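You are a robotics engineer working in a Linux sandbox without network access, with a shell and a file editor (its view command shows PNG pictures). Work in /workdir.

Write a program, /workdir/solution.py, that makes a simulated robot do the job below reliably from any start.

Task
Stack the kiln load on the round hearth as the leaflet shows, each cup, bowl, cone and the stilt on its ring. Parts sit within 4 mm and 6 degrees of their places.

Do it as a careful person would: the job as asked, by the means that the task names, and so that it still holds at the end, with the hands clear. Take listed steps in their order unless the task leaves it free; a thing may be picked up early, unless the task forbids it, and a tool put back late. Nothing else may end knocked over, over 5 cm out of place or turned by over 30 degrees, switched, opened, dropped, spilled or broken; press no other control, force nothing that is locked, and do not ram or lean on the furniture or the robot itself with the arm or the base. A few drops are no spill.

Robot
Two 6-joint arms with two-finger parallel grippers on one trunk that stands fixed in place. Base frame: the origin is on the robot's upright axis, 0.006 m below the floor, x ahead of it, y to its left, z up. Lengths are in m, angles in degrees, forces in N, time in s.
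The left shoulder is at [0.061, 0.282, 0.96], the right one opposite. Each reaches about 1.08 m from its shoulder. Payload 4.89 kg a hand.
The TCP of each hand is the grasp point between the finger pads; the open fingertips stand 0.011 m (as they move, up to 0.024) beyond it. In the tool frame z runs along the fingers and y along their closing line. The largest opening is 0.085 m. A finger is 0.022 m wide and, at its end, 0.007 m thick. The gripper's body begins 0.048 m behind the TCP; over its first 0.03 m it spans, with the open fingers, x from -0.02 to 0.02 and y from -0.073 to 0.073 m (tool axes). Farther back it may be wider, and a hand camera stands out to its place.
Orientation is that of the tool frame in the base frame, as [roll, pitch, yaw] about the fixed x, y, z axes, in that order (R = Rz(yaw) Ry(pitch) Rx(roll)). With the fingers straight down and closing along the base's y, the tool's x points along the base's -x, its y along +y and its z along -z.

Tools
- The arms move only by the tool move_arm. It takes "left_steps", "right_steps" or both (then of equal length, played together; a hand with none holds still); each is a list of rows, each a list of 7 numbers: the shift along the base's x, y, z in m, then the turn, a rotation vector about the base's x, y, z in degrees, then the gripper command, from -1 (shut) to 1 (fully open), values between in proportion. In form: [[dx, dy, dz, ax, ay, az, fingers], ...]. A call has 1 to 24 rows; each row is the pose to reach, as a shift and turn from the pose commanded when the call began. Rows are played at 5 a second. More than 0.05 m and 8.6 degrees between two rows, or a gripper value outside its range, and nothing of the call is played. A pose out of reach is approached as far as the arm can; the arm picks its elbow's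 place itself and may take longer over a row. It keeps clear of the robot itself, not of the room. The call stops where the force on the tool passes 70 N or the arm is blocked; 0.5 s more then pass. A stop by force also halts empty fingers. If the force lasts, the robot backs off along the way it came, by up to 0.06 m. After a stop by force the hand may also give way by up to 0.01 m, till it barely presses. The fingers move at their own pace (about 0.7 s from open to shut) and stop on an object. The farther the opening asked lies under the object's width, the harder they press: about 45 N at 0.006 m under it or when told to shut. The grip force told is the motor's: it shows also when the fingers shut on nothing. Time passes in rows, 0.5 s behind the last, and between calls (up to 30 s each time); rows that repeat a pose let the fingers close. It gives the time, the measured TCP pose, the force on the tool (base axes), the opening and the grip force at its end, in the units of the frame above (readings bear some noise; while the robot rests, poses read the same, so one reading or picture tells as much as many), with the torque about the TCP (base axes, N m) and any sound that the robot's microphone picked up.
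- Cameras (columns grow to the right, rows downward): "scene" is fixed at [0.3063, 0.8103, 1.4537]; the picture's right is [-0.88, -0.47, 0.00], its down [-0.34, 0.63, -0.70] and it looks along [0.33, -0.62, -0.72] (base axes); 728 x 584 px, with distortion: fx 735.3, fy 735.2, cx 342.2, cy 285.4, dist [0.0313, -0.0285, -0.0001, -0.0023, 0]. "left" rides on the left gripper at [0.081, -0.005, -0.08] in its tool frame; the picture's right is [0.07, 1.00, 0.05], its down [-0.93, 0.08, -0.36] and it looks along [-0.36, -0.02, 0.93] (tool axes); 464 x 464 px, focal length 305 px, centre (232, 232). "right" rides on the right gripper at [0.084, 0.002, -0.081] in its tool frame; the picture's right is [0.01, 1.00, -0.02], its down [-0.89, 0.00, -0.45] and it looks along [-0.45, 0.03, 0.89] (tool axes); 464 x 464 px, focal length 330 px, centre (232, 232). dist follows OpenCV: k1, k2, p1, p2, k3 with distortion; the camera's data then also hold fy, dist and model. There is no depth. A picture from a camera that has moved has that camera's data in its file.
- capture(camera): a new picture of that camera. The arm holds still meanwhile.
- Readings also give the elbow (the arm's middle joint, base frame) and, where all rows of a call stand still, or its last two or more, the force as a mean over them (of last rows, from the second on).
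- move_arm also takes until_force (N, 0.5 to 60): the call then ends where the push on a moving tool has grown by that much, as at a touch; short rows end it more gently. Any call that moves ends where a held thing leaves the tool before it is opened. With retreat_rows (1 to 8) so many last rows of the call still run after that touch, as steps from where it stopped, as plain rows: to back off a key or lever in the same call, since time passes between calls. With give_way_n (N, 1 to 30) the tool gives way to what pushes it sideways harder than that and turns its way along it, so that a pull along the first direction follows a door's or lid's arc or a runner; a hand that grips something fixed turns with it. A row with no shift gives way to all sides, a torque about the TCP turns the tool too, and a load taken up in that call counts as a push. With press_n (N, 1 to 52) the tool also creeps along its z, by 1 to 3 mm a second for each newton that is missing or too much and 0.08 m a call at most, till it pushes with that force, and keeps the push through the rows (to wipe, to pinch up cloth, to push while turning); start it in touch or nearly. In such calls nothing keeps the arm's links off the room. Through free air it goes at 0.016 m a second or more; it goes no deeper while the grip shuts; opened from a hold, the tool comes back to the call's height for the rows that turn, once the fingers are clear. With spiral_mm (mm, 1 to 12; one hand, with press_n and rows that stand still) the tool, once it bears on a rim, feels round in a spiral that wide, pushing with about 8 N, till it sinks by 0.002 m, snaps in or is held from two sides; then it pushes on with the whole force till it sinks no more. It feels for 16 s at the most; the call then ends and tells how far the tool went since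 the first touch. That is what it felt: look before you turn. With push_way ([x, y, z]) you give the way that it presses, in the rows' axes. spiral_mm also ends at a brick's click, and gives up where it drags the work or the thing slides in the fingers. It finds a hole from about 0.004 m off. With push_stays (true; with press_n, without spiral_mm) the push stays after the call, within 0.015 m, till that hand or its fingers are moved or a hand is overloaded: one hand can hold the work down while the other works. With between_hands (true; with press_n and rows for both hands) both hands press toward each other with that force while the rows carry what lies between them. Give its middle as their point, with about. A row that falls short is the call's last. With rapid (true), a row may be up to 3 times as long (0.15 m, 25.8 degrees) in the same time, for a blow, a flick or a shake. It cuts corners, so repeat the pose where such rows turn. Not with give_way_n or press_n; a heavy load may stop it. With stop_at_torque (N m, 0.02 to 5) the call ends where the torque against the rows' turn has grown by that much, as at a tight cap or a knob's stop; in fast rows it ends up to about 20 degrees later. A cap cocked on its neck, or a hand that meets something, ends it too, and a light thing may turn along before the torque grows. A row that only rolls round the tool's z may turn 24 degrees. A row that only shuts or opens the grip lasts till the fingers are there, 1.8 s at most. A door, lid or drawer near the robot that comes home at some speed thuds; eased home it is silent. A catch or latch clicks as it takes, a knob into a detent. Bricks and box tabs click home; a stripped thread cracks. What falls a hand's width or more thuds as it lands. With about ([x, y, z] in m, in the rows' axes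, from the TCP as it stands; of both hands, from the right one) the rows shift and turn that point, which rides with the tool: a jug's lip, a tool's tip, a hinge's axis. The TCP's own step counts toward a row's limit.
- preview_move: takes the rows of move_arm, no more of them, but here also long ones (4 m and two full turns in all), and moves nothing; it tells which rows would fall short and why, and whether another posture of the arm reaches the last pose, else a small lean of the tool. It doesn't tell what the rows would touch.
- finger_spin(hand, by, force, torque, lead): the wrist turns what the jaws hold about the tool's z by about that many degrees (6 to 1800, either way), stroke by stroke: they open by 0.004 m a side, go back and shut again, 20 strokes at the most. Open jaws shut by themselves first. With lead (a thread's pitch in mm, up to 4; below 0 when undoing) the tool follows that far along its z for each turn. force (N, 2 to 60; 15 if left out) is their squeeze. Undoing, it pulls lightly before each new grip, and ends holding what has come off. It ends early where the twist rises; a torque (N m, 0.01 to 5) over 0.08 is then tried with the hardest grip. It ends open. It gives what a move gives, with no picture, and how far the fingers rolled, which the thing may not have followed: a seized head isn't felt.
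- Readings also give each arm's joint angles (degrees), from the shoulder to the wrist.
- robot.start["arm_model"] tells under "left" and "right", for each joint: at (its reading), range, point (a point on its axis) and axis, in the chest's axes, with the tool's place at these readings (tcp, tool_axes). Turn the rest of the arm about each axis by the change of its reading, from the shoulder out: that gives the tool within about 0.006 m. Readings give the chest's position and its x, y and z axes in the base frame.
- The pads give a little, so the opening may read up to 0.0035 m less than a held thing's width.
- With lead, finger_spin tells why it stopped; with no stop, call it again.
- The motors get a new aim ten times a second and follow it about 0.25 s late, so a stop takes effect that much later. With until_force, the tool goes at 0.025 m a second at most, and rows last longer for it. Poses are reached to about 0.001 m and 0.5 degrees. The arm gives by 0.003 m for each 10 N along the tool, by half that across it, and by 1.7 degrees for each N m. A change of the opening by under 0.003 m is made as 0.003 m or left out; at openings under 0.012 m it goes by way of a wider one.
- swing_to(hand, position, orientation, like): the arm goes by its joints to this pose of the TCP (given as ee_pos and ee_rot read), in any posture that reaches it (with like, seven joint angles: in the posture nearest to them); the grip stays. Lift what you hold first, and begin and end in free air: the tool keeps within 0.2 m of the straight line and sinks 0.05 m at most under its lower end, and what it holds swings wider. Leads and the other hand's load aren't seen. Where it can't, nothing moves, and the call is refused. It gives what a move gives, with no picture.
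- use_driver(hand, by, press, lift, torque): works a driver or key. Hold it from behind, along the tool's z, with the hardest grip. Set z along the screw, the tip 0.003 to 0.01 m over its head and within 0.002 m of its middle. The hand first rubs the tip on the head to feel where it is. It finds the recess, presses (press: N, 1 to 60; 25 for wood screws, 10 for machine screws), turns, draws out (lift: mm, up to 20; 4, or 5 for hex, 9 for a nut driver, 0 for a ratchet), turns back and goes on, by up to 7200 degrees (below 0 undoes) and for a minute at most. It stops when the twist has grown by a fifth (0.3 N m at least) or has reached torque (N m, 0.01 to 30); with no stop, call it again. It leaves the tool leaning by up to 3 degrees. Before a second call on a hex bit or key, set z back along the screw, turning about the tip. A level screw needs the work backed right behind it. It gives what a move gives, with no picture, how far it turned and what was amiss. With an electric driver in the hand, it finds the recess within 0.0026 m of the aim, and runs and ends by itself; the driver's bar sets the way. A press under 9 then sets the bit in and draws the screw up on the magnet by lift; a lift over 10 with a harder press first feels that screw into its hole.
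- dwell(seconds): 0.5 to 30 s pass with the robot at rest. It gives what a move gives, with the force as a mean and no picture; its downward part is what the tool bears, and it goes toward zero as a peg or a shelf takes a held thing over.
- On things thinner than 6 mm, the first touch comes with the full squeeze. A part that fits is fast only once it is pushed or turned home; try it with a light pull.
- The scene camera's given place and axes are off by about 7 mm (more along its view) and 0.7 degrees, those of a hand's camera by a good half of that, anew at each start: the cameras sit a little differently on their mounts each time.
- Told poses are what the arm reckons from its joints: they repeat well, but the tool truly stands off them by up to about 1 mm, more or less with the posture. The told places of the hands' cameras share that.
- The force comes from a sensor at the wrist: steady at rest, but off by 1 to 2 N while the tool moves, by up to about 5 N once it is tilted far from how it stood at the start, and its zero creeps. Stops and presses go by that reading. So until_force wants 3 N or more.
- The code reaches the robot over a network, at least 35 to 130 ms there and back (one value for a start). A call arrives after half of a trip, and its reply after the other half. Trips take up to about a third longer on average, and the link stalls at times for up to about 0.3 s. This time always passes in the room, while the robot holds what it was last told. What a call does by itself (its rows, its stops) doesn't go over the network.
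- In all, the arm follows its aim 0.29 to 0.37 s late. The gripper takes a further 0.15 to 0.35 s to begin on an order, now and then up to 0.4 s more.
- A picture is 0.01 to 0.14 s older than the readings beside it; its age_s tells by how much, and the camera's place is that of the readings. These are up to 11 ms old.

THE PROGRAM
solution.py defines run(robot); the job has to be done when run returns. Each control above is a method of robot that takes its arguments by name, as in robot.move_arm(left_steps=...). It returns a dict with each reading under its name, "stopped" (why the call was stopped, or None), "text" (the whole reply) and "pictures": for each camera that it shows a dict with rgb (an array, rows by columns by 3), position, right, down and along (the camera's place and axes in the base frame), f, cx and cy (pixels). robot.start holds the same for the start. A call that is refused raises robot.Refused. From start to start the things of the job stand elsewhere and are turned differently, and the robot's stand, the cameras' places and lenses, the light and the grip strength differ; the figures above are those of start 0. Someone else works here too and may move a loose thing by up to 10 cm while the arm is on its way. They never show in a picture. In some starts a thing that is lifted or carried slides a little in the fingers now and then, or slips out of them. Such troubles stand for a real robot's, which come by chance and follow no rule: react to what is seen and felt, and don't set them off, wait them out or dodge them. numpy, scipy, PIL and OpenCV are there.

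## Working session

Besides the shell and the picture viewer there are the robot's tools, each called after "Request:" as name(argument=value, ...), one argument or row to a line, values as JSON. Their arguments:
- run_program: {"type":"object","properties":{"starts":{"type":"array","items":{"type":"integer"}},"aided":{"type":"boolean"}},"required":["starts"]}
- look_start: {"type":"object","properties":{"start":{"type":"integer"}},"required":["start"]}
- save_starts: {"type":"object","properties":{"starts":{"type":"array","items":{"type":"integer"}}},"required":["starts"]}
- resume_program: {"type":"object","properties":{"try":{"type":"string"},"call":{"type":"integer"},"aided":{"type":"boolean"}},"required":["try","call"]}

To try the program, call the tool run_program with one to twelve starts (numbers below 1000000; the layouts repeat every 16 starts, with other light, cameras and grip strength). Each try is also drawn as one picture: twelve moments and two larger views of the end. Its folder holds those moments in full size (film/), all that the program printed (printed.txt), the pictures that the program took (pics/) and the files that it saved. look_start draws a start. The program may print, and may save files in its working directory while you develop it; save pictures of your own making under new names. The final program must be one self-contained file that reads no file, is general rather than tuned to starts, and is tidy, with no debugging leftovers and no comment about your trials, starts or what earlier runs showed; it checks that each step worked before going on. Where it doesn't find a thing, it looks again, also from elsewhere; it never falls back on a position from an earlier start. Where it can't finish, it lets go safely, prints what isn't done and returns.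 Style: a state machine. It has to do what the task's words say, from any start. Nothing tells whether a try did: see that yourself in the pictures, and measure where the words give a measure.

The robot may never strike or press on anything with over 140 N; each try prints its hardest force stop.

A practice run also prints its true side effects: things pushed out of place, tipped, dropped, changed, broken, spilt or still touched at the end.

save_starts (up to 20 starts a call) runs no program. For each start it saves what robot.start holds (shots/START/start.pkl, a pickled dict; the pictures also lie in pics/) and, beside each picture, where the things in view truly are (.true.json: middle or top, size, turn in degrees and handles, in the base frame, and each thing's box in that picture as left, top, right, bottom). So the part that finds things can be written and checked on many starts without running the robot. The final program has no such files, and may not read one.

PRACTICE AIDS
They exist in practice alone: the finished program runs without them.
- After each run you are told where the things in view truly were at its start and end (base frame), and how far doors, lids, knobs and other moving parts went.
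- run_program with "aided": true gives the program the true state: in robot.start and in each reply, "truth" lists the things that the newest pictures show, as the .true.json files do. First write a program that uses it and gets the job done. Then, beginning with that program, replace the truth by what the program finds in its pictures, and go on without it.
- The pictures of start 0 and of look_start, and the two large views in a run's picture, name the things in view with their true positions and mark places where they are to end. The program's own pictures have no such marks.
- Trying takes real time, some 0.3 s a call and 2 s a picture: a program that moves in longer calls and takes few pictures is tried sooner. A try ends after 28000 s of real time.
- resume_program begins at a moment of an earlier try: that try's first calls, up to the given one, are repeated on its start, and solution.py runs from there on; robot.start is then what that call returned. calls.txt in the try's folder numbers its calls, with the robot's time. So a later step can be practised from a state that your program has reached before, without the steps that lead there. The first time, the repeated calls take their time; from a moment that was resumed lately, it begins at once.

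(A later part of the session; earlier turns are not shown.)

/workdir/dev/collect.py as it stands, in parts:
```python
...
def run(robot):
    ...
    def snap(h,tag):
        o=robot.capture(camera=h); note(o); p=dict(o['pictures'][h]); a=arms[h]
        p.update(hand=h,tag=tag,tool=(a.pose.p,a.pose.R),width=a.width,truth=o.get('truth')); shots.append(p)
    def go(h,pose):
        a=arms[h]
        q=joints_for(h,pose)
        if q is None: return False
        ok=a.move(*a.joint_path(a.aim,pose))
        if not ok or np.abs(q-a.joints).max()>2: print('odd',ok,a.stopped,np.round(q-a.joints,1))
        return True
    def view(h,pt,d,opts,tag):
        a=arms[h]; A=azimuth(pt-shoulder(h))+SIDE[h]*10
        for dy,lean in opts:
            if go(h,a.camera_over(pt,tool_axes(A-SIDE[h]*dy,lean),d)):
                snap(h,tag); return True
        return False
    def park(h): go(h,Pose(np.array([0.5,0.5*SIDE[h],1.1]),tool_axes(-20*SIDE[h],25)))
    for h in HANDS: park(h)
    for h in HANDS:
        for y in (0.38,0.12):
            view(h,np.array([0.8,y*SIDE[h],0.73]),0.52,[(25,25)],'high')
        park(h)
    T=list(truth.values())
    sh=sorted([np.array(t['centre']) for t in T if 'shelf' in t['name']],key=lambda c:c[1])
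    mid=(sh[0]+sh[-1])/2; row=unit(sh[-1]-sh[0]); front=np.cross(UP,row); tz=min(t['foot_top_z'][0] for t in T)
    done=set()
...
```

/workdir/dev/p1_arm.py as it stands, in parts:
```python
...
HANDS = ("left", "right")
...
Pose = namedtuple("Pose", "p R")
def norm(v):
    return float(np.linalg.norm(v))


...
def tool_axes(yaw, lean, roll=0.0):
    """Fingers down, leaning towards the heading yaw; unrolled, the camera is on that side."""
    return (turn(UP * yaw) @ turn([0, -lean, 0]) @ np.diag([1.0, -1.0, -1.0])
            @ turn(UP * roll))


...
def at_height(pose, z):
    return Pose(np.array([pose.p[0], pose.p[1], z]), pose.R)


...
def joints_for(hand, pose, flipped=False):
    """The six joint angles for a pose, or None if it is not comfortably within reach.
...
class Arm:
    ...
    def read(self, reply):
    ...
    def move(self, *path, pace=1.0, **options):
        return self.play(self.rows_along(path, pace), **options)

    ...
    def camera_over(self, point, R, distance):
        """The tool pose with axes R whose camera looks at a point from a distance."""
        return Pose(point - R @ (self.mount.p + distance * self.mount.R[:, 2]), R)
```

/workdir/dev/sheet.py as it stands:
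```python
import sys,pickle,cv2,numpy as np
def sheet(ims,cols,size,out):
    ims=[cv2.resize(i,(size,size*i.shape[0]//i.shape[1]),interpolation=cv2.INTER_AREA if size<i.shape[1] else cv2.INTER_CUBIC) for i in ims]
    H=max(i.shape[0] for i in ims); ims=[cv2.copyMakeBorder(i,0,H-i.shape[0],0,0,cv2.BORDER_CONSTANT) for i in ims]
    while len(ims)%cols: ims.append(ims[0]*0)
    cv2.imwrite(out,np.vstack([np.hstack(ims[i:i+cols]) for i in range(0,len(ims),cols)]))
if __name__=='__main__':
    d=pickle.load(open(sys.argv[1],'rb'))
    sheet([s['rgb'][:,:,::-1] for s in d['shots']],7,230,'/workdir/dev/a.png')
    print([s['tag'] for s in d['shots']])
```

View /workdir/dev/a.png

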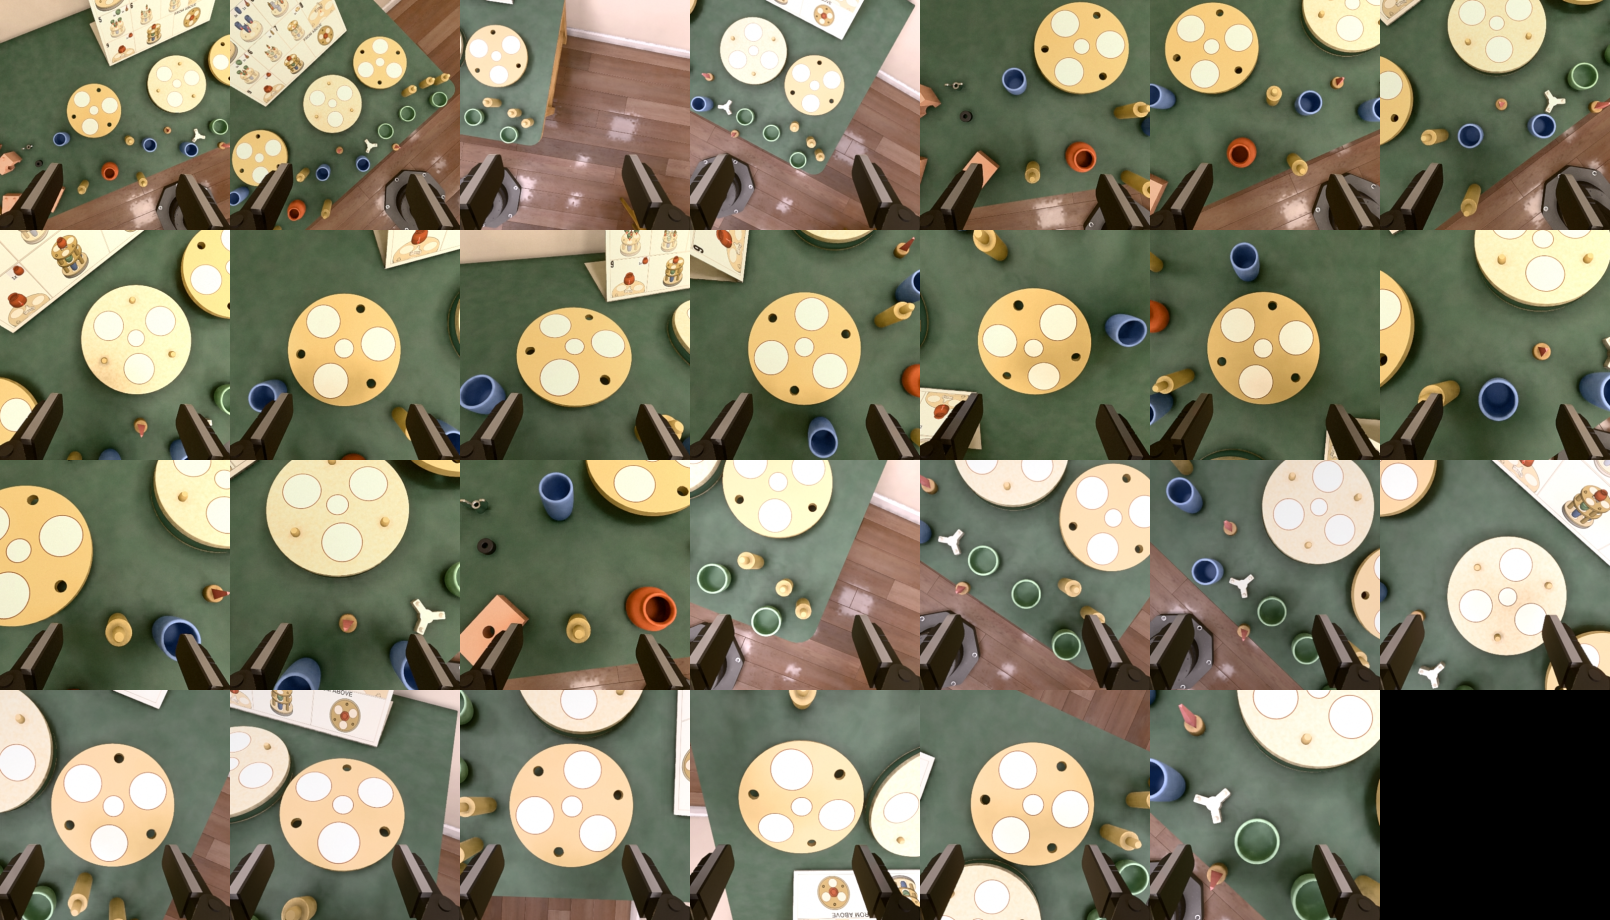

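Request:
run_program(
  starts=[1,2,3,4,8,10,12,14],
  aided=true,
)

```text
start 1: the program ran to its end; ended at 113 s after 64 calls; force stops 0; side effects: none; picture: runs/005_start1/film.png
truly, at the start (base frame, m): witness cone middle [1.013, 0.163, 0.783], turned -87.0 degrees; raw-glazed cup middle [0.612, 0.5, 0.79], turned -150.0 degrees; tall kiln prop middle [0.732, -0.377, 0.808], turned 139.0 degrees; raw-glazed cup middle [0.767, 0.525, 0.79], turned 119.0 degrees; tall kiln prop middle [0.616, 0.396, 0.808], turned -162.0 degrees; raw-glazed cup middle [0.811, -0.378, 0.79], turned 173.0 degrees; tall kiln prop middle [0.551, 0.339, 0.808], turned -90.0 degrees; kiln shelf middle [0.829, 0.341, 0.802], turned -96.0 degrees; witness cone middle [0.666, -0.329, 0.783], turned 7.0 degrees; raw-glazed bowl middle [0.587, 0.146, 0.778], turned -62.0 degrees; short kiln prop middle [0.672, -0.384, 0.801], turned 155.0 degrees; raw-glazed bowl middle [0.665, 0.064, 0.778], turned 27.0 degrees; short kiln prop middle [0.658, 0.246, 0.801], turned 168.0 degrees; raw-glazed bowl middle [0.654, -0.22, 0.778], turned -90.0 degrees; short kiln prop middle [0.584, 0.228, 0.801], turned -124.0 degrees; kiln shelf middle [0.948, -0.237, 0.802], turned -60.0 degrees
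truly, at the end (base frame, m): witness cone middle [1.013, 0.163, 0.783], turned -87.0 degrees; raw-glazed cup middle [0.612, 0.5, 0.79], turned -150.0 degrees; tall kiln prop middle [0.732, -0.377, 0.808], turned 139.0 degrees; raw-glazed cup middle [0.767, 0.525, 0.79], turned 119.0 degrees; tall kiln prop middle [0.616, 0.396, 0.808], turned -162.0 degrees; raw-glazed cup middle [0.811, -0.378, 0.79], turned 173.0 degrees; tall kiln prop middle [0.551, 0.339, 0.808], turned -90.0 degrees; kiln shelf middle [0.829, 0.341, 0.802], turned -96.0 degrees; witness cone middle [0.666, -0.329, 0.783], turned 7.0 degrees; raw-glazed bowl middle [0.587, 0.146, 0.778], turned -62.0 degrees; short kiln prop middle [0.672, -0.384, 0.801], turned 155.0 degrees; raw-glazed bowl middle [0.665, 0.064, 0.778], turned 27.0 degrees; short kiln prop middle [0.658, 0.246, 0.801], turned 168.0 degrees; raw-glazed bowl middle [0.654, -0.22, 0.778], turned -90.0 degrees; short kiln prop middle [0.584, 0.228, 0.801], turned -124.0 degrees; kiln shelf middle [0.948, -0.237, 0.802], turned -60.0 degrees
27 16

start 2: the program ran to its end; ended at 111 s after 64 calls; force stops 0; side effects: none; picture: runs/005_start2/film.png
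truly, at the start (base frame, m): witness cone middle [0.668, -0.237, 0.741], turned -164.0 degrees; raw-glazed cup middle [0.708, 0.242, 0.747], turned 161.0 degrees; tall kiln prop middle [0.758, -0.226, 0.761], turned -168.0 degrees; raw-glazed cup middle [0.797, 0.335, 0.747], turned 176.0 degrees; tall kiln prop middle [0.667, -0.135, 0.761], turned -163.0 degrees; raw-glazed cup middle [0.722, -0.033, 0.747], turned 7.0 degrees; tall kiln prop middle [0.743, -0.386, 0.761], turned 163.0 degrees; kiln shelf middle [0.91, 0.148, 0.759], turned -124.0 degrees; witness cone middle [0.768, 0.284, 0.741], turned 131.0 degrees; raw-glazed bowl middle [0.749, 0.091, 0.737], turned 26.0 degrees; short kiln prop middle [0.675, -0.062, 0.755], turned -26.0 degrees; raw-glazed bowl middle [0.739, -0.16, 0.737], turned -146.0 degrees; short kiln prop middle [0.73, -0.282, 0.755], turned 49.0 degrees; raw-glazed bowl middle [0.663, -0.353, 0.737], turned -73.0 degrees; short kiln prop middle [0.688, 0.086, 0.755], turned -94.0 degrees; kiln shelf middle [0.933, -0.27, 0.759], turned -81.0 degrees
truly, at the end (base frame, m): witness cone middle [0.668, -0.237, 0.741], turned -164.0 degrees; raw-glazed cup middle [0.708, 0.242, 0.747], turned 161.0 degrees; tall kiln prop middle [0.758, -0.226, 0.761], turned -168.0 degrees; raw-glazed cup middle [0.797, 0.335, 0.747], turned 176.0 degrees; tall kiln prop middle [0.667, -0.135, 0.761], turned -163.0 degrees; raw-glazed cup middle [0.722, -0.033, 0.747], turned 7.0 degrees; tall kiln prop middle [0.743, -0.386, 0.761], turned 163.0 degrees; kiln shelf middle [0.91, 0.148, 0.759], turned -124.0 degrees; witness cone middle [0.768, 0.284, 0.741], turned 131.0 degrees; raw-glazed bowl middle [0.749, 0.091, 0.737], turned 26.0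 degrees; short kiln prop middle [0.675, -0.062, 0.755], turned -26.0 degrees; raw-glazed bowl middle [0.739, -0.16, 0.737], turned -146.0 degrees; short kiln prop middle [0.73, -0.282, 0.755], turned 49.0 degrees; raw-glazed bowl middle [0.663, -0.353, 0.737], turned -73.0 degrees; short kiln prop middle [0.688, 0.086, 0.755], turned -94.0 degrees; kiln shelf middle [0.933, -0.27, 0.759], turned -81.0 degrees
27 16

start 3: the program ran to its end; ended at 110 s after 61 calls; force stops 0; side effects: none; picture: runs/005_start3/film.png
truly, at the start (base frame, m): witness cone middle [0.787, -0.041, 0.72], turned -131.0 degrees; raw-glazed cup middle [0.65, -0.449, 0.726], turned 68.0 degrees; tall kiln prop middle [0.735, -0.474, 0.742], turned -123.0 degrees; raw-glazed cup middle [0.977, 0.131, 0.726], turned 174.0 degrees; tall kiln prop middle [0.663, -0.355, 0.742], turned 79.0 degrees; raw-glazed cup middle [0.746, 0.116, 0.726], turned 106.0 degrees; tall kiln prop middle [0.739, -0.383, 0.742], turned -119.0 degrees; kiln shelf middle [0.945, -0.021, 0.736], turned -110.0 degrees; witness cone middle [0.821, 0.046, 0.72], turned -103.0 degrees; raw-glazed bowl middle [0.711, -0.082, 0.715], turned 135.0 degrees; short kiln prop middle [0.751, -0.146, 0.735], turned 50.0 degrees; raw-glazed bowl middle [0.747, 0.035, 0.715], turned -9.0 degrees; short kiln prop middle [0.799, -0.556, 0.735], turned -31.0 degrees; raw-glazed bowl middle [0.677, -0.517, 0.715], turned -134.0 degrees; short kiln prop middle [0.807, 0.148, 0.735], turned 161.0 degrees; kiln shelf middle [0.897, -0.454, 0.736], turned -76.0 degrees
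truly, at the end (base frame, m): witness cone middle [0.787, -0.041, 0.72], turned -131.0 degrees; raw-glazed cup middle [0.65, -0.449, 0.726], turned 68.0 degrees; tall kiln prop middle [0.735, -0.474, 0.742], turned -123.0 degrees; raw-glazed cup middle [0.977, 0.131, 0.726], turned 174.0 degrees; tall kiln prop middle [0.663, -0.355, 0.742], turned 79.0 degrees; raw-glazed cup middle [0.746, 0.116, 0.726], turned 106.0 degrees; tall kiln prop middle [0.739, -0.383, 0.742], turned -119.0 degrees; kiln shelf middle [0.945, -0.021, 0.736], turned -110.0 degrees; witness cone middle [0.821, 0.046, 0.72], turned -103.0 degrees; raw-glazed bowl middle [0.711, -0.082, 0.715], turned 135.0 degrees; short kiln prop middle [0.751, -0.146, 0.735], turned 50.0 degrees; raw-glazed bowl middle [0.747, 0.035, 0.715], turned -9.0 degrees; short kiln prop middle [0.799, -0.556, 0.735], turned -31.0 degrees; raw-glazed bowl middle [0.677, -0.517, 0.715], turned -134.0 degrees; short kiln prop middle [0.807, 0.148, 0.735], turned 161.0 degrees; kiln shelf middle [0.897, -0.454, 0.736], turned -76.0 degrees
26 16

start 4: the program ran to its end; ended at 107 s after 62 calls; force stops 0; side effects: none; picture: runs/005_start4/film.png
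truly, at the start (base frame, m): witness cone middle [0.705, -0.445, 0.823], turned -36.0 degrees; raw-glazed cup middle [0.619, -0.461, 0.83], turned -24.0 degrees; tall kiln prop middle [0.986, 0.219, 0.847], turned 82.0 degrees; raw-glazed cup middle [0.676, 0.039, 0.83], turned -74.0 degrees; tall kiln prop middle [0.707, -0.266, 0.847], turned 30.0 degrees; raw-glazed cup middle [0.697, -0.622, 0.83], turned 41.0 degrees; tall kiln prop middle [0.735, 0.093, 0.847], turned -110.0 degrees; kiln shelf middle [0.944, 0.029, 0.843], turned -134.0 degrees; witness cone middle [0.653, -0.092, 0.823], turned 180.0 degrees; raw-glazed bowl middle [0.602, -0.349, 0.818], turned -18.0 degrees; short kiln prop middle [0.572, -0.621, 0.839], turned -112.0 degrees; raw-glazed bowl middle [0.709, -0.148, 0.818], turned 167.0 degrees; short kiln prop middle [0.69, 0.219, 0.839], turned 159.0 degrees; raw-glazed bowl middle [0.756, 0.198, 0.818], turned 130.0 degrees; short kiln prop middle [0.588, -0.549, 0.839], turned 32.0 degrees; kiln shelf middle [0.842, -0.545, 0.843], turned -81.0 degrees
truly, at the end (base frame, m): witness cone middle [0.705, -0.445, 0.823], turned -36.0 degrees; raw-glazed cup middle [0.619, -0.461, 0.83], turned -24.0 degrees; tall kiln prop middle [0.986, 0.219, 0.847], turned 82.0 degrees; raw-glazed cup middle [0.676, 0.039, 0.83], turned -74.0 degrees; tall kiln prop middle [0.707, -0.266, 0.847], turned 30.0 degrees; raw-glazed cup middle [0.697, -0.622, 0.83], turned 41.0 degrees; tall kiln prop middle [0.735, 0.093, 0.847], turned -110.0 degrees; kiln shelf middle [0.944, 0.029, 0.843], turned -134.0 degrees; witness cone middle [0.653, -0.092, 0.823], turned 180.0 degrees; raw-glazed bowl middle [0.602, -0.349, 0.818], turned -18.0 degrees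; short kiln prop middle [0.572, -0.621, 0.839], turned -112.0 degrees; raw-glazed bowl middle [0.709, -0.148, 0.818], turned 167.0 degrees; short kiln prop middle [0.69, 0.219, 0.839], turned 159.0 degrees; raw-glazed bowl middle [0.756, 0.198, 0.818], turned 130.0 degrees; short kiln prop middle [0.588, -0.549, 0.839], turned 32.0 degrees; kiln shelf middle [0.842, -0.545, 0.843], turned -81.0 degrees
26 16

start 8: the program ran to its end; ended at 116 s after 64 calls; force stops 0; side effects: none; picture: runs/005_start8/film.png
truly, at the start (base frame, m): witness cone middle [0.785, 0.142, 0.736], turned 105.0 degrees; raw-glazed cup middle [0.562, -0.383, 0.741], turned -111.0 degrees; tall kiln prop middle [0.764, -0.008, 0.758], turned -89.0 degrees; raw-glazed cup middle [0.615, -0.271, 0.741], turned -123.0 degrees; tall kiln prop middle [0.872, 0.295, 0.758], turned -17.0 degrees; raw-glazed cup middle [0.622, -0.107, 0.741], turned -88.0 degrees; tall kiln prop middle [0.624, -0.47, 0.758], turned -159.0 degrees; kiln shelf middle [0.909, 0.105, 0.752], turned -136.0 degrees; witness cone middle [0.695, -0.19, 0.736], turned 146.0 degrees; raw-glazed bowl middle [0.733, 0.252, 0.731], turned 16.0 degrees; short kiln prop middle [0.693, 0.141, 0.751], turned -100.0 degrees; raw-glazed bowl middle [0.566, -0.454, 0.731], turned 167.0 degrees; short kiln prop middle [0.656, -0.335, 0.751], turned -84.0 degrees; raw-glazed bowl middle [0.668, 0.067, 0.731], turned -97.0 degrees; short kiln prop middle [0.757, 0.315, 0.751], turned -92.0 degrees; kiln shelf middle [0.821, -0.413, 0.752], turned -91.0 degrees
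truly, at the end (base frame, m): witness cone middle [0.785, 0.142, 0.736], turned 105.0 degrees; raw-glazed cup middle [0.562, -0.383, 0.741], turned -111.0 degrees; tall kiln prop middle [0.764, -0.008, 0.758], turned -89.0 degrees; raw-glazed cup middle [0.615, -0.271, 0.741], turned -123.0 degrees; tall kiln prop middle [0.872, 0.295, 0.758], turned -17.0 degrees; raw-glazed cup middle [0.622, -0.107, 0.741], turned -88.0 degrees; tall kiln prop middle [0.624, -0.47, 0.758], turned -159.0 degrees; kiln shelf middle [0.909, 0.105, 0.752], turned -136.0 degrees; witness cone middle [0.695, -0.19, 0.736], turned 146.0 degrees; raw-glazed bowl middle [0.733, 0.252, 0.731], turned 16.0 degrees; short kiln prop middle [0.693, 0.141, 0.751], turned -100.0 degrees; raw-glazed bowl middle [0.566, -0.454, 0.731], turned 167.0 degrees; short kiln prop middle [0.656, -0.335, 0.751], turned -84.0 degrees; raw-glazed bowl middle [0.668, 0.067, 0.731], turned -97.0 degrees; short kiln prop middle [0.757, 0.315, 0.751], turned -92.0 degrees; kiln shelf middle [0.821, -0.413, 0.752], turned -91.0 degrees
27 16

start 10: the program ran to its end; ended at 114 s after 64 calls; force stops 0; side effects: none; picture: runs/005_start10/film.png
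truly, at the start (base frame, m): witness cone middle [0.755, -0.146, 0.664], turned 43.0 degrees; raw-glazed cup middle [0.754, -0.044, 0.67], turned -133.0 degrees; tall kiln prop middle [0.829, -0.207, 0.685], turned 103.0 degrees; raw-glazed cup middle [0.768, 0.198, 0.67], turned 140.0 degrees; tall kiln prop middle [0.914, 0.409, 0.685], turned 146.0 degrees; raw-glazed cup middle [0.735, -0.322, 0.67], turned 146.0 degrees; tall kiln prop middle [0.925, -0.416, 0.685], turned -58.0 degrees; kiln shelf middle [0.972, 0.189, 0.682], turned -98.0 degrees; witness cone middle [0.768, 0.019, 0.664], turned -63.0 degrees; raw-glazed bowl middle [0.71, 0.227, 0.66], turned 173.0 degrees; short kiln prop middle [0.739, 0.307, 0.678], turned -31.0 degrees; raw-glazed bowl middle [0.803, -0.289, 0.66], turned 180.0 degrees; short kiln prop middle [0.782, 0.288, 0.678], turned -87.0 degrees; raw-glazed bowl middle [0.845, -0.388, 0.66], turned -171.0 degrees; short kiln prop middle [0.8, -0.358, 0.678], turned -99.0 degrees; kiln shelf middle [0.964, -0.279, 0.682], turned -52.0 degrees
truly, at the end (base frame, m): witness cone middle [0.755, -0.146, 0.664], turned 43.0 degrees; raw-glazed cup middle [0.754, -0.044, 0.67], turned -133.0 degrees; tall kiln prop middle [0.829, -0.207, 0.685], turned 103.0 degrees; raw-glazed cup middle [0.768, 0.198, 0.67], turned 140.0 degrees; tall kiln prop middle [0.914, 0.409, 0.685], turned 146.0 degrees; raw-glazed cup middle [0.735, -0.322, 0.67], turned 146.0 degrees; tall kiln prop middle [0.925, -0.416, 0.685], turned -58.0 degrees; kiln shelf middle [0.972, 0.189, 0.682], turned -98.0 degrees; witness cone middle [0.768, 0.019, 0.664], turned -63.0 degrees; raw-glazed bowl middle [0.71, 0.227, 0.66], turned 173.0 degrees;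 short kiln prop middle [0.739, 0.307, 0.678], turned -31.0 degrees; raw-glazed bowl middle [0.803, -0.289, 0.66], turned 180.0 degrees; short kiln prop middle [0.782, 0.288, 0.678], turned -87.0 degrees; raw-glazed bowl middle [0.845, -0.388, 0.66], turned -171.0 degrees; short kiln prop middle [0.8, -0.358, 0.678], turned -99.0 degrees; kiln shelf middle [0.964, -0.279, 0.682], turned -52.0 degrees
27 16

start 12: the program ran to its end; ended at 105 s after 60 calls; force stops 0; side effects: none; picture: runs/005_start12/film.png
truly, at the start (base frame, m): witness cone middle [0.724, -0.514, 0.743], turned -130.0 degrees; raw-glazed cup middle [0.722, -0.339, 0.749], turned 146.0 degrees; tall kiln prop middle [0.73, -0.604, 0.766], turned -45.0 degrees; raw-glazed cup middle [0.675, -0.382, 0.749], turned 77.0 degrees; tall kiln prop middle [0.813, -0.031, 0.766], turned -41.0 degrees; raw-glazed cup middle [0.763, -0.261, 0.749], turned 69.0 degrees; tall kiln prop middle [0.763, 0.017, 0.766], turned 97.0 degrees; kiln shelf middle [1.018, -0.021, 0.762], turned -117.0 degrees; witness cone middle [0.655, -0.65, 0.743], turned -177.0 degrees; raw-glazed bowl middle [0.844, 0.089, 0.738], turned -85.0 degrees; short kiln prop middle [0.74, -0.441, 0.759], turned -175.0 degrees; raw-glazed bowl middle [0.861, 0.187, 0.738], turned 15.0 degrees; short kiln prop middle [0.793, 0.136, 0.759], turned -16.0 degrees; raw-glazed bowl middle [0.659, -0.572, 0.738], turned 91.0 degrees; short kiln prop middle [0.783, -0.177, 0.759], turned -71.0 degrees; kiln shelf middle [0.887, -0.555, 0.762], turned -70.0 degrees
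truly, at the end (base frame, m): witness cone middle [0.724, -0.514, 0.743], turned -130.0 degrees; raw-glazed cup middle [0.722, -0.339, 0.749], turned 146.0 degrees; tall kiln prop middle [0.73, -0.604, 0.766], turned -45.0 degrees; raw-glazed cup middle [0.675, -0.382, 0.749], turned 77.0 degrees; tall kiln prop middle [0.813, -0.031, 0.766], turned -41.0 degrees; raw-glazed cup middle [0.763, -0.261, 0.749], turned 69.0 degrees; tall kiln prop middle [0.763, 0.017, 0.766], turned 97.0 degrees; kiln shelf middle [1.018, -0.021, 0.762], turned -117.0 degrees; witness cone middle [0.655, -0.65, 0.743], turned -177.0 degrees; raw-glazed bowl middle [0.844, 0.089, 0.738], turned -85.0 degrees; short kiln prop middle [0.74, -0.441, 0.759], turned -175.0 degrees; raw-glazed bowl middle [0.861, 0.187, 0.738], turned 15.0 degrees; short kiln prop middle [0.793, 0.136, 0.759], turned -16.0 degrees; raw-glazed bowl middle [0.659, -0.572, 0.738], turned 91.0 degrees; short kiln prop middle [0.783, -0.177, 0.759], turned -71.0 degrees; kiln shelf middle [0.887, -0.555, 0.762], turned -70.0 degrees
25 16

start 14: the program ran to its end; ended at 116 s after 64 calls; force stops 0; side effects: none; picture: runs/005_start14/film.png
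truly, at the start (base frame, m): witness cone middle [0.787, 0.209, 0.753], turned 156.0 degrees; raw-glazed cup middle [0.701, 0.181, 0.758], turned -139.0 degrees; tall kiln prop middle [0.737, 0.235, 0.773], turned -150.0 degrees; raw-glazed cup middle [0.54, -0.031, 0.758], turned 86.0 degrees; tall kiln prop middle [0.856, 0.229, 0.773], turned 178.0 degrees; raw-glazed cup middle [0.453, -0.091, 0.758], turned 120.0 degrees; tall kiln prop middle [0.942, 0.329, 0.773], turned 41.0 degrees; kiln shelf middle [0.908, 0.1, 0.77], turned -173.0 degrees; witness cone middle [0.38, -0.087, 0.753], turned -71.0 degrees; raw-glazed bowl middle [0.579, 0.086, 0.748], turned -109.0 degrees; short kiln prop middle [0.818, 0.337, 0.766], turned 126.0 degrees; raw-glazed bowl middle [0.471, -0.004, 0.748], turned -147.0 degrees; short kiln prop middle [0.805, 0.249, 0.766], turned 103.0 degrees; raw-glazed bowl middle [0.409, -0.136, 0.748], turned 122.0 degrees; short kiln prop middle [0.541, 0.034, 0.766], turned -41.0 degrees; kiln shelf middle [0.618, -0.218, 0.77], turned -130.0 degrees
truly, at the end (base frame, m): witness cone middle [0.787, 0.209, 0.753], turned 156.0 degrees; raw-glazed cup middle [0.701, 0.181, 0.758], turned -139.0 degrees; tall kiln prop middle [0.737, 0.235, 0.773], turned -150.0 degrees; raw-glazed cup middle [0.54, -0.031, 0.758], turned 86.0 degrees; tall kiln prop middle [0.856, 0.229, 0.773], turned 178.0 degrees; raw-glazed cup middle [0.453, -0.091, 0.758], turned 120.0 degrees; tall kiln prop middle [0.942, 0.329, 0.773], turned 41.0 degrees; kiln shelf middle [0.908, 0.1, 0.77], turned -173.0 degrees; witness cone middle [0.38, -0.087, 0.753], turned -71.0 degrees; raw-glazed bowl middle [0.579, 0.086, 0.748], turned -109.0 degrees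; short kiln prop middle [0.818, 0.337, 0.766], turned 126.0 degrees; raw-glazed bowl middle [0.471, -0.004, 0.748], turned -147.0 degrees; short kiln prop middle [0.805, 0.249, 0.766], turned 103.0 degrees; raw-glazed bowl middle [0.409, -0.136, 0.748], turned 122.0 degrees; short kiln prop middle [0.541, 0.034, 0.766], turned -41.0 degrees; kiln shelf middle [0.618, -0.218, 0.77], turned -130.0 degrees
27 16
```

```bash
cd /workdir; python3 - <<'E'
import json,numpy as np
np.set_printoptions(precision=3,suppress=True)
for s,z,pts in [(14,.733,[(147,379),(254,221),(167,100),(10,248),(302,294)]),(4,.801,[(231,218),(346,113),(290,-3),(141,97),(332,231)]),(10,.645,[(476,245),(596,383),(720,264),(560,129),(412,330)]),(12,.72,[(186,393),(259,243),(165,127),(39,276),(316,290)]),(1,.759,[(162,358),(305,242),(228,103),(54,191),(355,278)])]:
    c=json.load(open(f'/workdir/shots/{s}/pics/000_scene.json'));C=np.array(c['position'])
    def ray(u,v): return np.array(c['along'])+np.array(c['right'])*(u-c['cx'])/c['f']+np.array(c['down'])*(v-c['cy'])/c['f']
    def hit(uv,p,n): r=ray(*uv); return C+r*((p-C)@n)/(r@n)
    U=np.array([0,0,1.]);BL,BR=[hit(p,U*z,U) for p in pts[:2]];e=(BR-BL)/np.linalg.norm(BR-BL)
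    TR=hit(pts[2],BR,e);TL=hit(pts[3],BL,e);H=hit(pts[4],U*(z+.03),U);b=np.cross(U,e)
    print(s,BL,BR,TR,TL,'w',np.linalg.norm(BR-BL),'up',(TR-BR)@b,(TR-BR)[2],(TL-BL)@b,(TL-BL)[2],'hearth',H,(BL-H)@b,(BL-H)@e,np.degrees(np.arctan2(b[1],b[0])))
E
```

```text
14 [ 1.064 -0.049  0.733] [ 0.753 -0.334  0.733] [ 0.845 -0.433  0.983] [ 1.158 -0.152  0.981] w 0.4210299170949637 up 0.13540966480335082 0.25039370787915216 0.13933989640249259 0.24831153992482102 hearth [ 0.772 -0.066  0.763] 0.18443344788837399 -0.22649036087347033 -47.52194693575014
4 [ 1.127 -0.161  0.801] [ 1.038 -0.61   0.801] [ 1.196 -0.641  1.072] [ 1.289 -0.193  1.081] w 0.45780758328970317 up 0.16095892198969003 0.2706064058021008 0.16488095286897547 0.28019746586423777 hearth [ 0.874 -0.216  0.831] 0.23760063031660386 -0.10409128104062604 -11.221481256853066
10 [1.146 0.099 0.645] [ 1.134 -0.279  0.645] [ 1.282 -0.283  0.885] [1.293 0.095 0.888] w 0.37803899207267466 up 0.14772696640257565 0.23964039071691756 0.14736460182801964 0.24253584503866732 hearth [ 0.898 -0.039  0.675] 0.24337194229920744 -0.1457720821181691 -1.8150419944253264
12 [ 1.159 -0.05   0.72 ] [ 1.071 -0.472  0.72 ] [ 1.22  -0.503  1.017] [ 1.312 -0.082  1.017] w 0.4308594529522445 up 0.15239852822037228 0.2971557984340588 0.1557620525308097 0.29740916931130434 hearth [ 0.918 -0.288  0.75 ] 0.18696127688381622 -0.2822271700010399 -11.852117500358727
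1 [1.018 0.422 0.759] [ 1.09  -0.037  0.759] [ 1.258 -0.011  1.041] [1.189 0.448 1.036] w 0.46433104648991574 up 0.17030231015170558 0.2819009253612782 0.17335788156625329 0.2769936624057898 hearth [0.882 0.055 0.789] 0.19102416025837807 -0.34142123564322047 8.913596483822477
```

```bash
cd /workdir; python3 - <<'E'
s=open('dev/collect.py').read()
s=s[:s.index("    for h in HANDS: park(h)")]+'''
    tz=min(t['foot_top_z'][0] for t in truth.values())
    if tz>0.7:
        h='right';a=arms[h]
        BL,BR,TR=np.array([1.064,-0.049,0.733]),np.array([0.753,-0.334,0.733]),np.array([0.845,-0.433,0.983])
        go(h,Pose(np.array([0.6,-0.3,1.05]),tool_axes(-47,70)))
        for u,v,d in [(.87,.45,.17),(.82,.15,.18),(.87,.73,.17),(.62,.73,.17),(.38,.73,.17),(.13,.45,.17),(.13,.15,.18),(.5,.5,.33)]:
            for yaw,lean in [(-47,75),(-35,75),(-25,75),(-15,80)]:
                if go(h,a.camera_over(BL+u*(BR-BL)+v*(TR-BR),tool_axes(yaw,lean),d)): snap(h,'leaf'); break
    else:
        h='left';a=arms[h]
        for name,x,y,z,yaw in [('short',.588,.54,.715,20),('pot',.614,.44,.70,5),('tall',.569,.337,.72,-5),('cup',.63,.153,.705,-10),('stilt',.658,.101,.685,5),('cone',.607,.021,.70,-10),('bowl',.67,-.2,.695,-20)]:
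            for lean in (-55,-25) if name!='stilt' else (-45,-25):
                P=a.camera_over(np.array([x,y,z]),tool_axes(180+yaw,lean),0.175)
                if go(h,at_height(P,0.86)) and joints_for(h,P) is not None:
                    a.move(P); snap(h,name); a.move(at_height(P,0.86))
        near=np.array([0.838,0.443,0.717])
        for o in ([(180,0)],[(90,25)],[(20,25)],[(20,55)],[(270,20)]): view(h,near,0.26,o,'cal')
    pickle.dump(dict(shots=shots,truth=list(truth.values())),open('data.pkl','wb'))
    print([t for t in truth.values() if 'stilt' in t['name'] or 'pot' in t['name']])
'''
open('dev/collect2.py','w').write(s)
E
cat dev/p1_arm.py dev/collect2.py > solution.py
```

```text
(no output)
```

Request:
run_program(
  starts=[0,14],
  aided=true,
)

```text
start 0: the program ran to its end; ended at 83 s after 62 calls; force stops 0; side effects: none; picture: runs/006_start0/film.png
truly, at the start (base frame, m): witness cone middle [0.607, 0.021, 0.699], turned -88.0 degrees; raw-glazed cup middle [0.677, 0.284, 0.705], turned -39.0 degrees; tall kiln prop middle [0.708, 0.347, 0.721], turned 93.0 degrees; raw-glazed cup middle [0.767, 0.576, 0.705], turned -150.0 degrees; tall kiln prop middle [0.753, -0.122, 0.721], turned 23.0 degrees; raw-glazed cup middle [0.63, 0.153, 0.705], turned 153.0 degrees; tall kiln prop middle [0.569, 0.337, 0.721], turned 168.0 degrees; kiln shelf middle [0.838, 0.443, 0.717], turned -116.0 degrees; witness cone middle [0.707, 0.2, 0.699], turned 83.0 degrees; raw-glazed bowl middle [0.678, 0.024, 0.694], turned -73.0 degrees; short kiln prop middle [0.588, 0.54, 0.715], turned -66.0 degrees; raw-glazed bowl middle [0.688, -0.076, 0.694], turned 39.0 degrees; short kiln prop middle [0.744, -0.197, 0.715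], turned 119.0 degrees; raw-glazed bowl middle [0.67, -0.2, 0.694], turned -136.0 degrees; short kiln prop middle [0.727, -0.246, 0.715], turned -155.0 degrees; kiln shelf middle [0.896, -0.092, 0.717], turned -64.0 degrees
truly, at the end (base frame, m): witness cone middle [0.607, 0.021, 0.699], turned -88.0 degrees; raw-glazed cup middle [0.677, 0.284, 0.705], turned -39.0 degrees; tall kiln prop middle [0.708, 0.347, 0.721], turned 93.0 degrees; raw-glazed cup middle [0.767, 0.576, 0.705], turned -150.0 degrees; tall kiln prop middle [0.753, -0.122, 0.721], turned 23.0 degrees; raw-glazed cup middle [0.645, 0.214, 0.705], turned 153.0 degrees; tall kiln prop middle [0.569, 0.337, 0.721], turned 168.0 degrees; kiln shelf middle [0.838, 0.443, 0.717], turned -116.0 degrees; witness cone middle [0.707, 0.2, 0.699], turned 83.0 degrees; raw-glazed bowl middle [0.678, 0.024, 0.694], turned -73.0 degrees; short kiln prop middle [0.588, 0.54, 0.715], turned -66.0 degrees; raw-glazed bowl middle [0.688, -0.076, 0.694], turned 39.0 degrees; short kiln prop middle [0.744, -0.197, 0.715], turned 119.0 degrees; raw-glazed bowl middle [0.67, -0.2, 0.694], turned -136.0 degrees; short kiln prop middle [0.727, -0.246, 0.715], turned -155.0 degrees; kiln shelf middle [0.896, -0.092, 0.717], turned -64.0 degrees
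odd False None [ -1.9  -0.3  -7.7 -19.7  -5.    1.2]
odd False None [-53.   -5.9 -10.8 -52.3 -12.8 -16.5]
odd False None [-64.2  -5.5  -8.  -54.6 -37.2  61.1]
odd False None [-56.2 -16.3  20.2  -8.6 -22.7 142.3]
odd False None [-64.8  -4.9  43.7  53.3 -39.  144.2]
odd False None [-43.1   3.2 -25.4 -61.2   6.9 -96. ]
[]

start 14: the program ran to its end; ended at 23 s after 17 calls; force stops 0; side effects: none; picture: runs/006_start14/film.png
truly, at the start (base frame, m): witness cone middle [0.787, 0.209, 0.753], turned 156.0 degrees; raw-glazed cup middle [0.701, 0.181, 0.758], turned -139.0 degrees; tall kiln prop middle [0.737, 0.235, 0.773], turned -150.0 degrees; raw-glazed cup middle [0.54, -0.031, 0.758], turned 86.0 degrees; tall kiln prop middle [0.856, 0.229, 0.773], turned 178.0 degrees; raw-glazed cup middle [0.453, -0.091, 0.758], turned 120.0 degrees; tall kiln prop middle [0.942, 0.329, 0.773], turned 41.0 degrees; kiln shelf middle [0.908, 0.1, 0.77], turned -173.0 degrees; witness cone middle [0.38, -0.087, 0.753], turned -71.0 degrees; raw-glazed bowl middle [0.579, 0.086, 0.748], turned -109.0 degrees; short kiln prop middle [0.818, 0.337, 0.766], turned 126.0 degrees; raw-glazed bowl middle [0.471, -0.004, 0.748], turned -147.0 degrees; short kiln prop middle [0.805, 0.249, 0.766], turned 103.0 degrees; raw-glazed bowl middle [0.409, -0.136, 0.748], turned 122.0 degrees; short kiln prop middle [0.541, 0.034, 0.766], turned -41.0 degrees; kiln shelf middle [0.618, -0.218, 0.77], turned -130.0 degrees
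truly, at the end (base frame, m): witness cone middle [0.787, 0.209, 0.753], turned 156.0 degrees; raw-glazed cup middle [0.701, 0.181, 0.758], turned -139.0 degrees; tall kiln prop middle [0.737, 0.235, 0.773], turned -150.0 degrees; raw-glazed cup middle [0.54, -0.031, 0.758], turned 86.0 degrees; tall kiln prop middle [0.856, 0.229, 0.773], turned 178.0 degrees; raw-glazed cup middle [0.453, -0.091, 0.758], turned 120.0 degrees; tall kiln prop middle [0.942, 0.329, 0.773], turned 41.0 degrees; kiln shelf middle [0.908, 0.1, 0.77], turned -173.0 degrees; witness cone middle [0.38, -0.087, 0.753], turned -71.0 degrees; raw-glazed bowl middle [0.579, 0.086, 0.748], turned -109.0 degrees; short kiln prop middle [0.818, 0.337, 0.766], turned 126.0 degrees; raw-glazed bowl middle [0.471, -0.004, 0.748], turned -147.0 degrees; short kiln prop middle [0.805, 0.249, 0.766], turned 103.0 degrees; raw-glazed bowl middle [0.409, -0.136, 0.748], turned 122.0 degrees; short kiln prop middle [0.541, 0.034, 0.766], turned -41.0 degrees; kiln shelf middle [0.621, -0.213, 0.77], turned -128.0 degrees
odd False None [ 0.4  0.6  1.2  4.   2.1 -5.6]
odd False stopped in row 9 (right hand): the arm was blocked (forearm on something outside); the commanded pose is now the measured one [-0.1  2.6 -1.3  1.9 -0.1 -0.7]
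odd False stopped in row 4 (right hand): the arm was blocked (forearm on something outside); the commanded pose is now the measured one [ 3.6 10.  -4.3  1.6  2.8  3.5]
odd False None [-0.   0.1  0.3 -0.1 -0.2  0.1]
odd False stopped in row 3 (right hand): the arm was blocked (forearm on something outside); the commanded pose is now the measured one [2.5 5.  0.5 2.8 2.3 1.5]
[]
```

```bash
cd /workdir; head -c 600 runs/006_start0/calls.txt; python3 - <<'E'
import sys;sys.path.insert(0,'dev')
from sheet import *
d=pickle.load(open('runs/006_start14/data.pkl','rb'))
sheet([s['rgb'][:380,40:420,::-1] for s in d['shots']][:6],3,540,'dev/a.png')
d=pickle.load(open('runs/006_start0/data.pkl','rb'))
sheet([s['rgb'][132:332,132:332,::-1] for s in d['shots'] if s['tag']!='cal'],5,300,'dev/b.png');print([s['tag'] for s in d['shots']])
E
```

```text
1 3.2 s move_arm
2 5.0 s move_arm
3 5.1 s capture
4 7.0 s move_arm
5 9.2 s move_arm
6 11.0 s move_arm
7 11.1 s capture
8 13.0 s move_arm
9 15.2 s move_arm
10 17.0 s move_arm
11 17.1 s capture
12 19.0 s move_arm
13 21.2 s move_arm
14 23.0 s move_arm
15 23.1 s capture
16 24.9 s move_arm
17 27.0 s move_arm
18 28.8 s move_arm
19 28.9 s capture
20 30.8 s move_arm
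21 33.0 s move_arm
22 34.8 s move_arm
23 34.9 s capture
24 36.7 s move_arm
25 39.2 s move_arm
26 41.0 s move_arm
27 41.1 s capture
28 43.0 s move_arm
29 45.0 s move_arm
30 47.0 s move_arm
31 47.1 s capture
32 49.1 s move_arm
33 51.2 s move['short', 'short', 'pot', 'pot', 'tall', 'cup', 'cup', 'stilt', 'stilt', 'cone', 'cone', 'bowl', 'bowl', 'cal', 'cal', 'cal', 'cal', 'cal']
```

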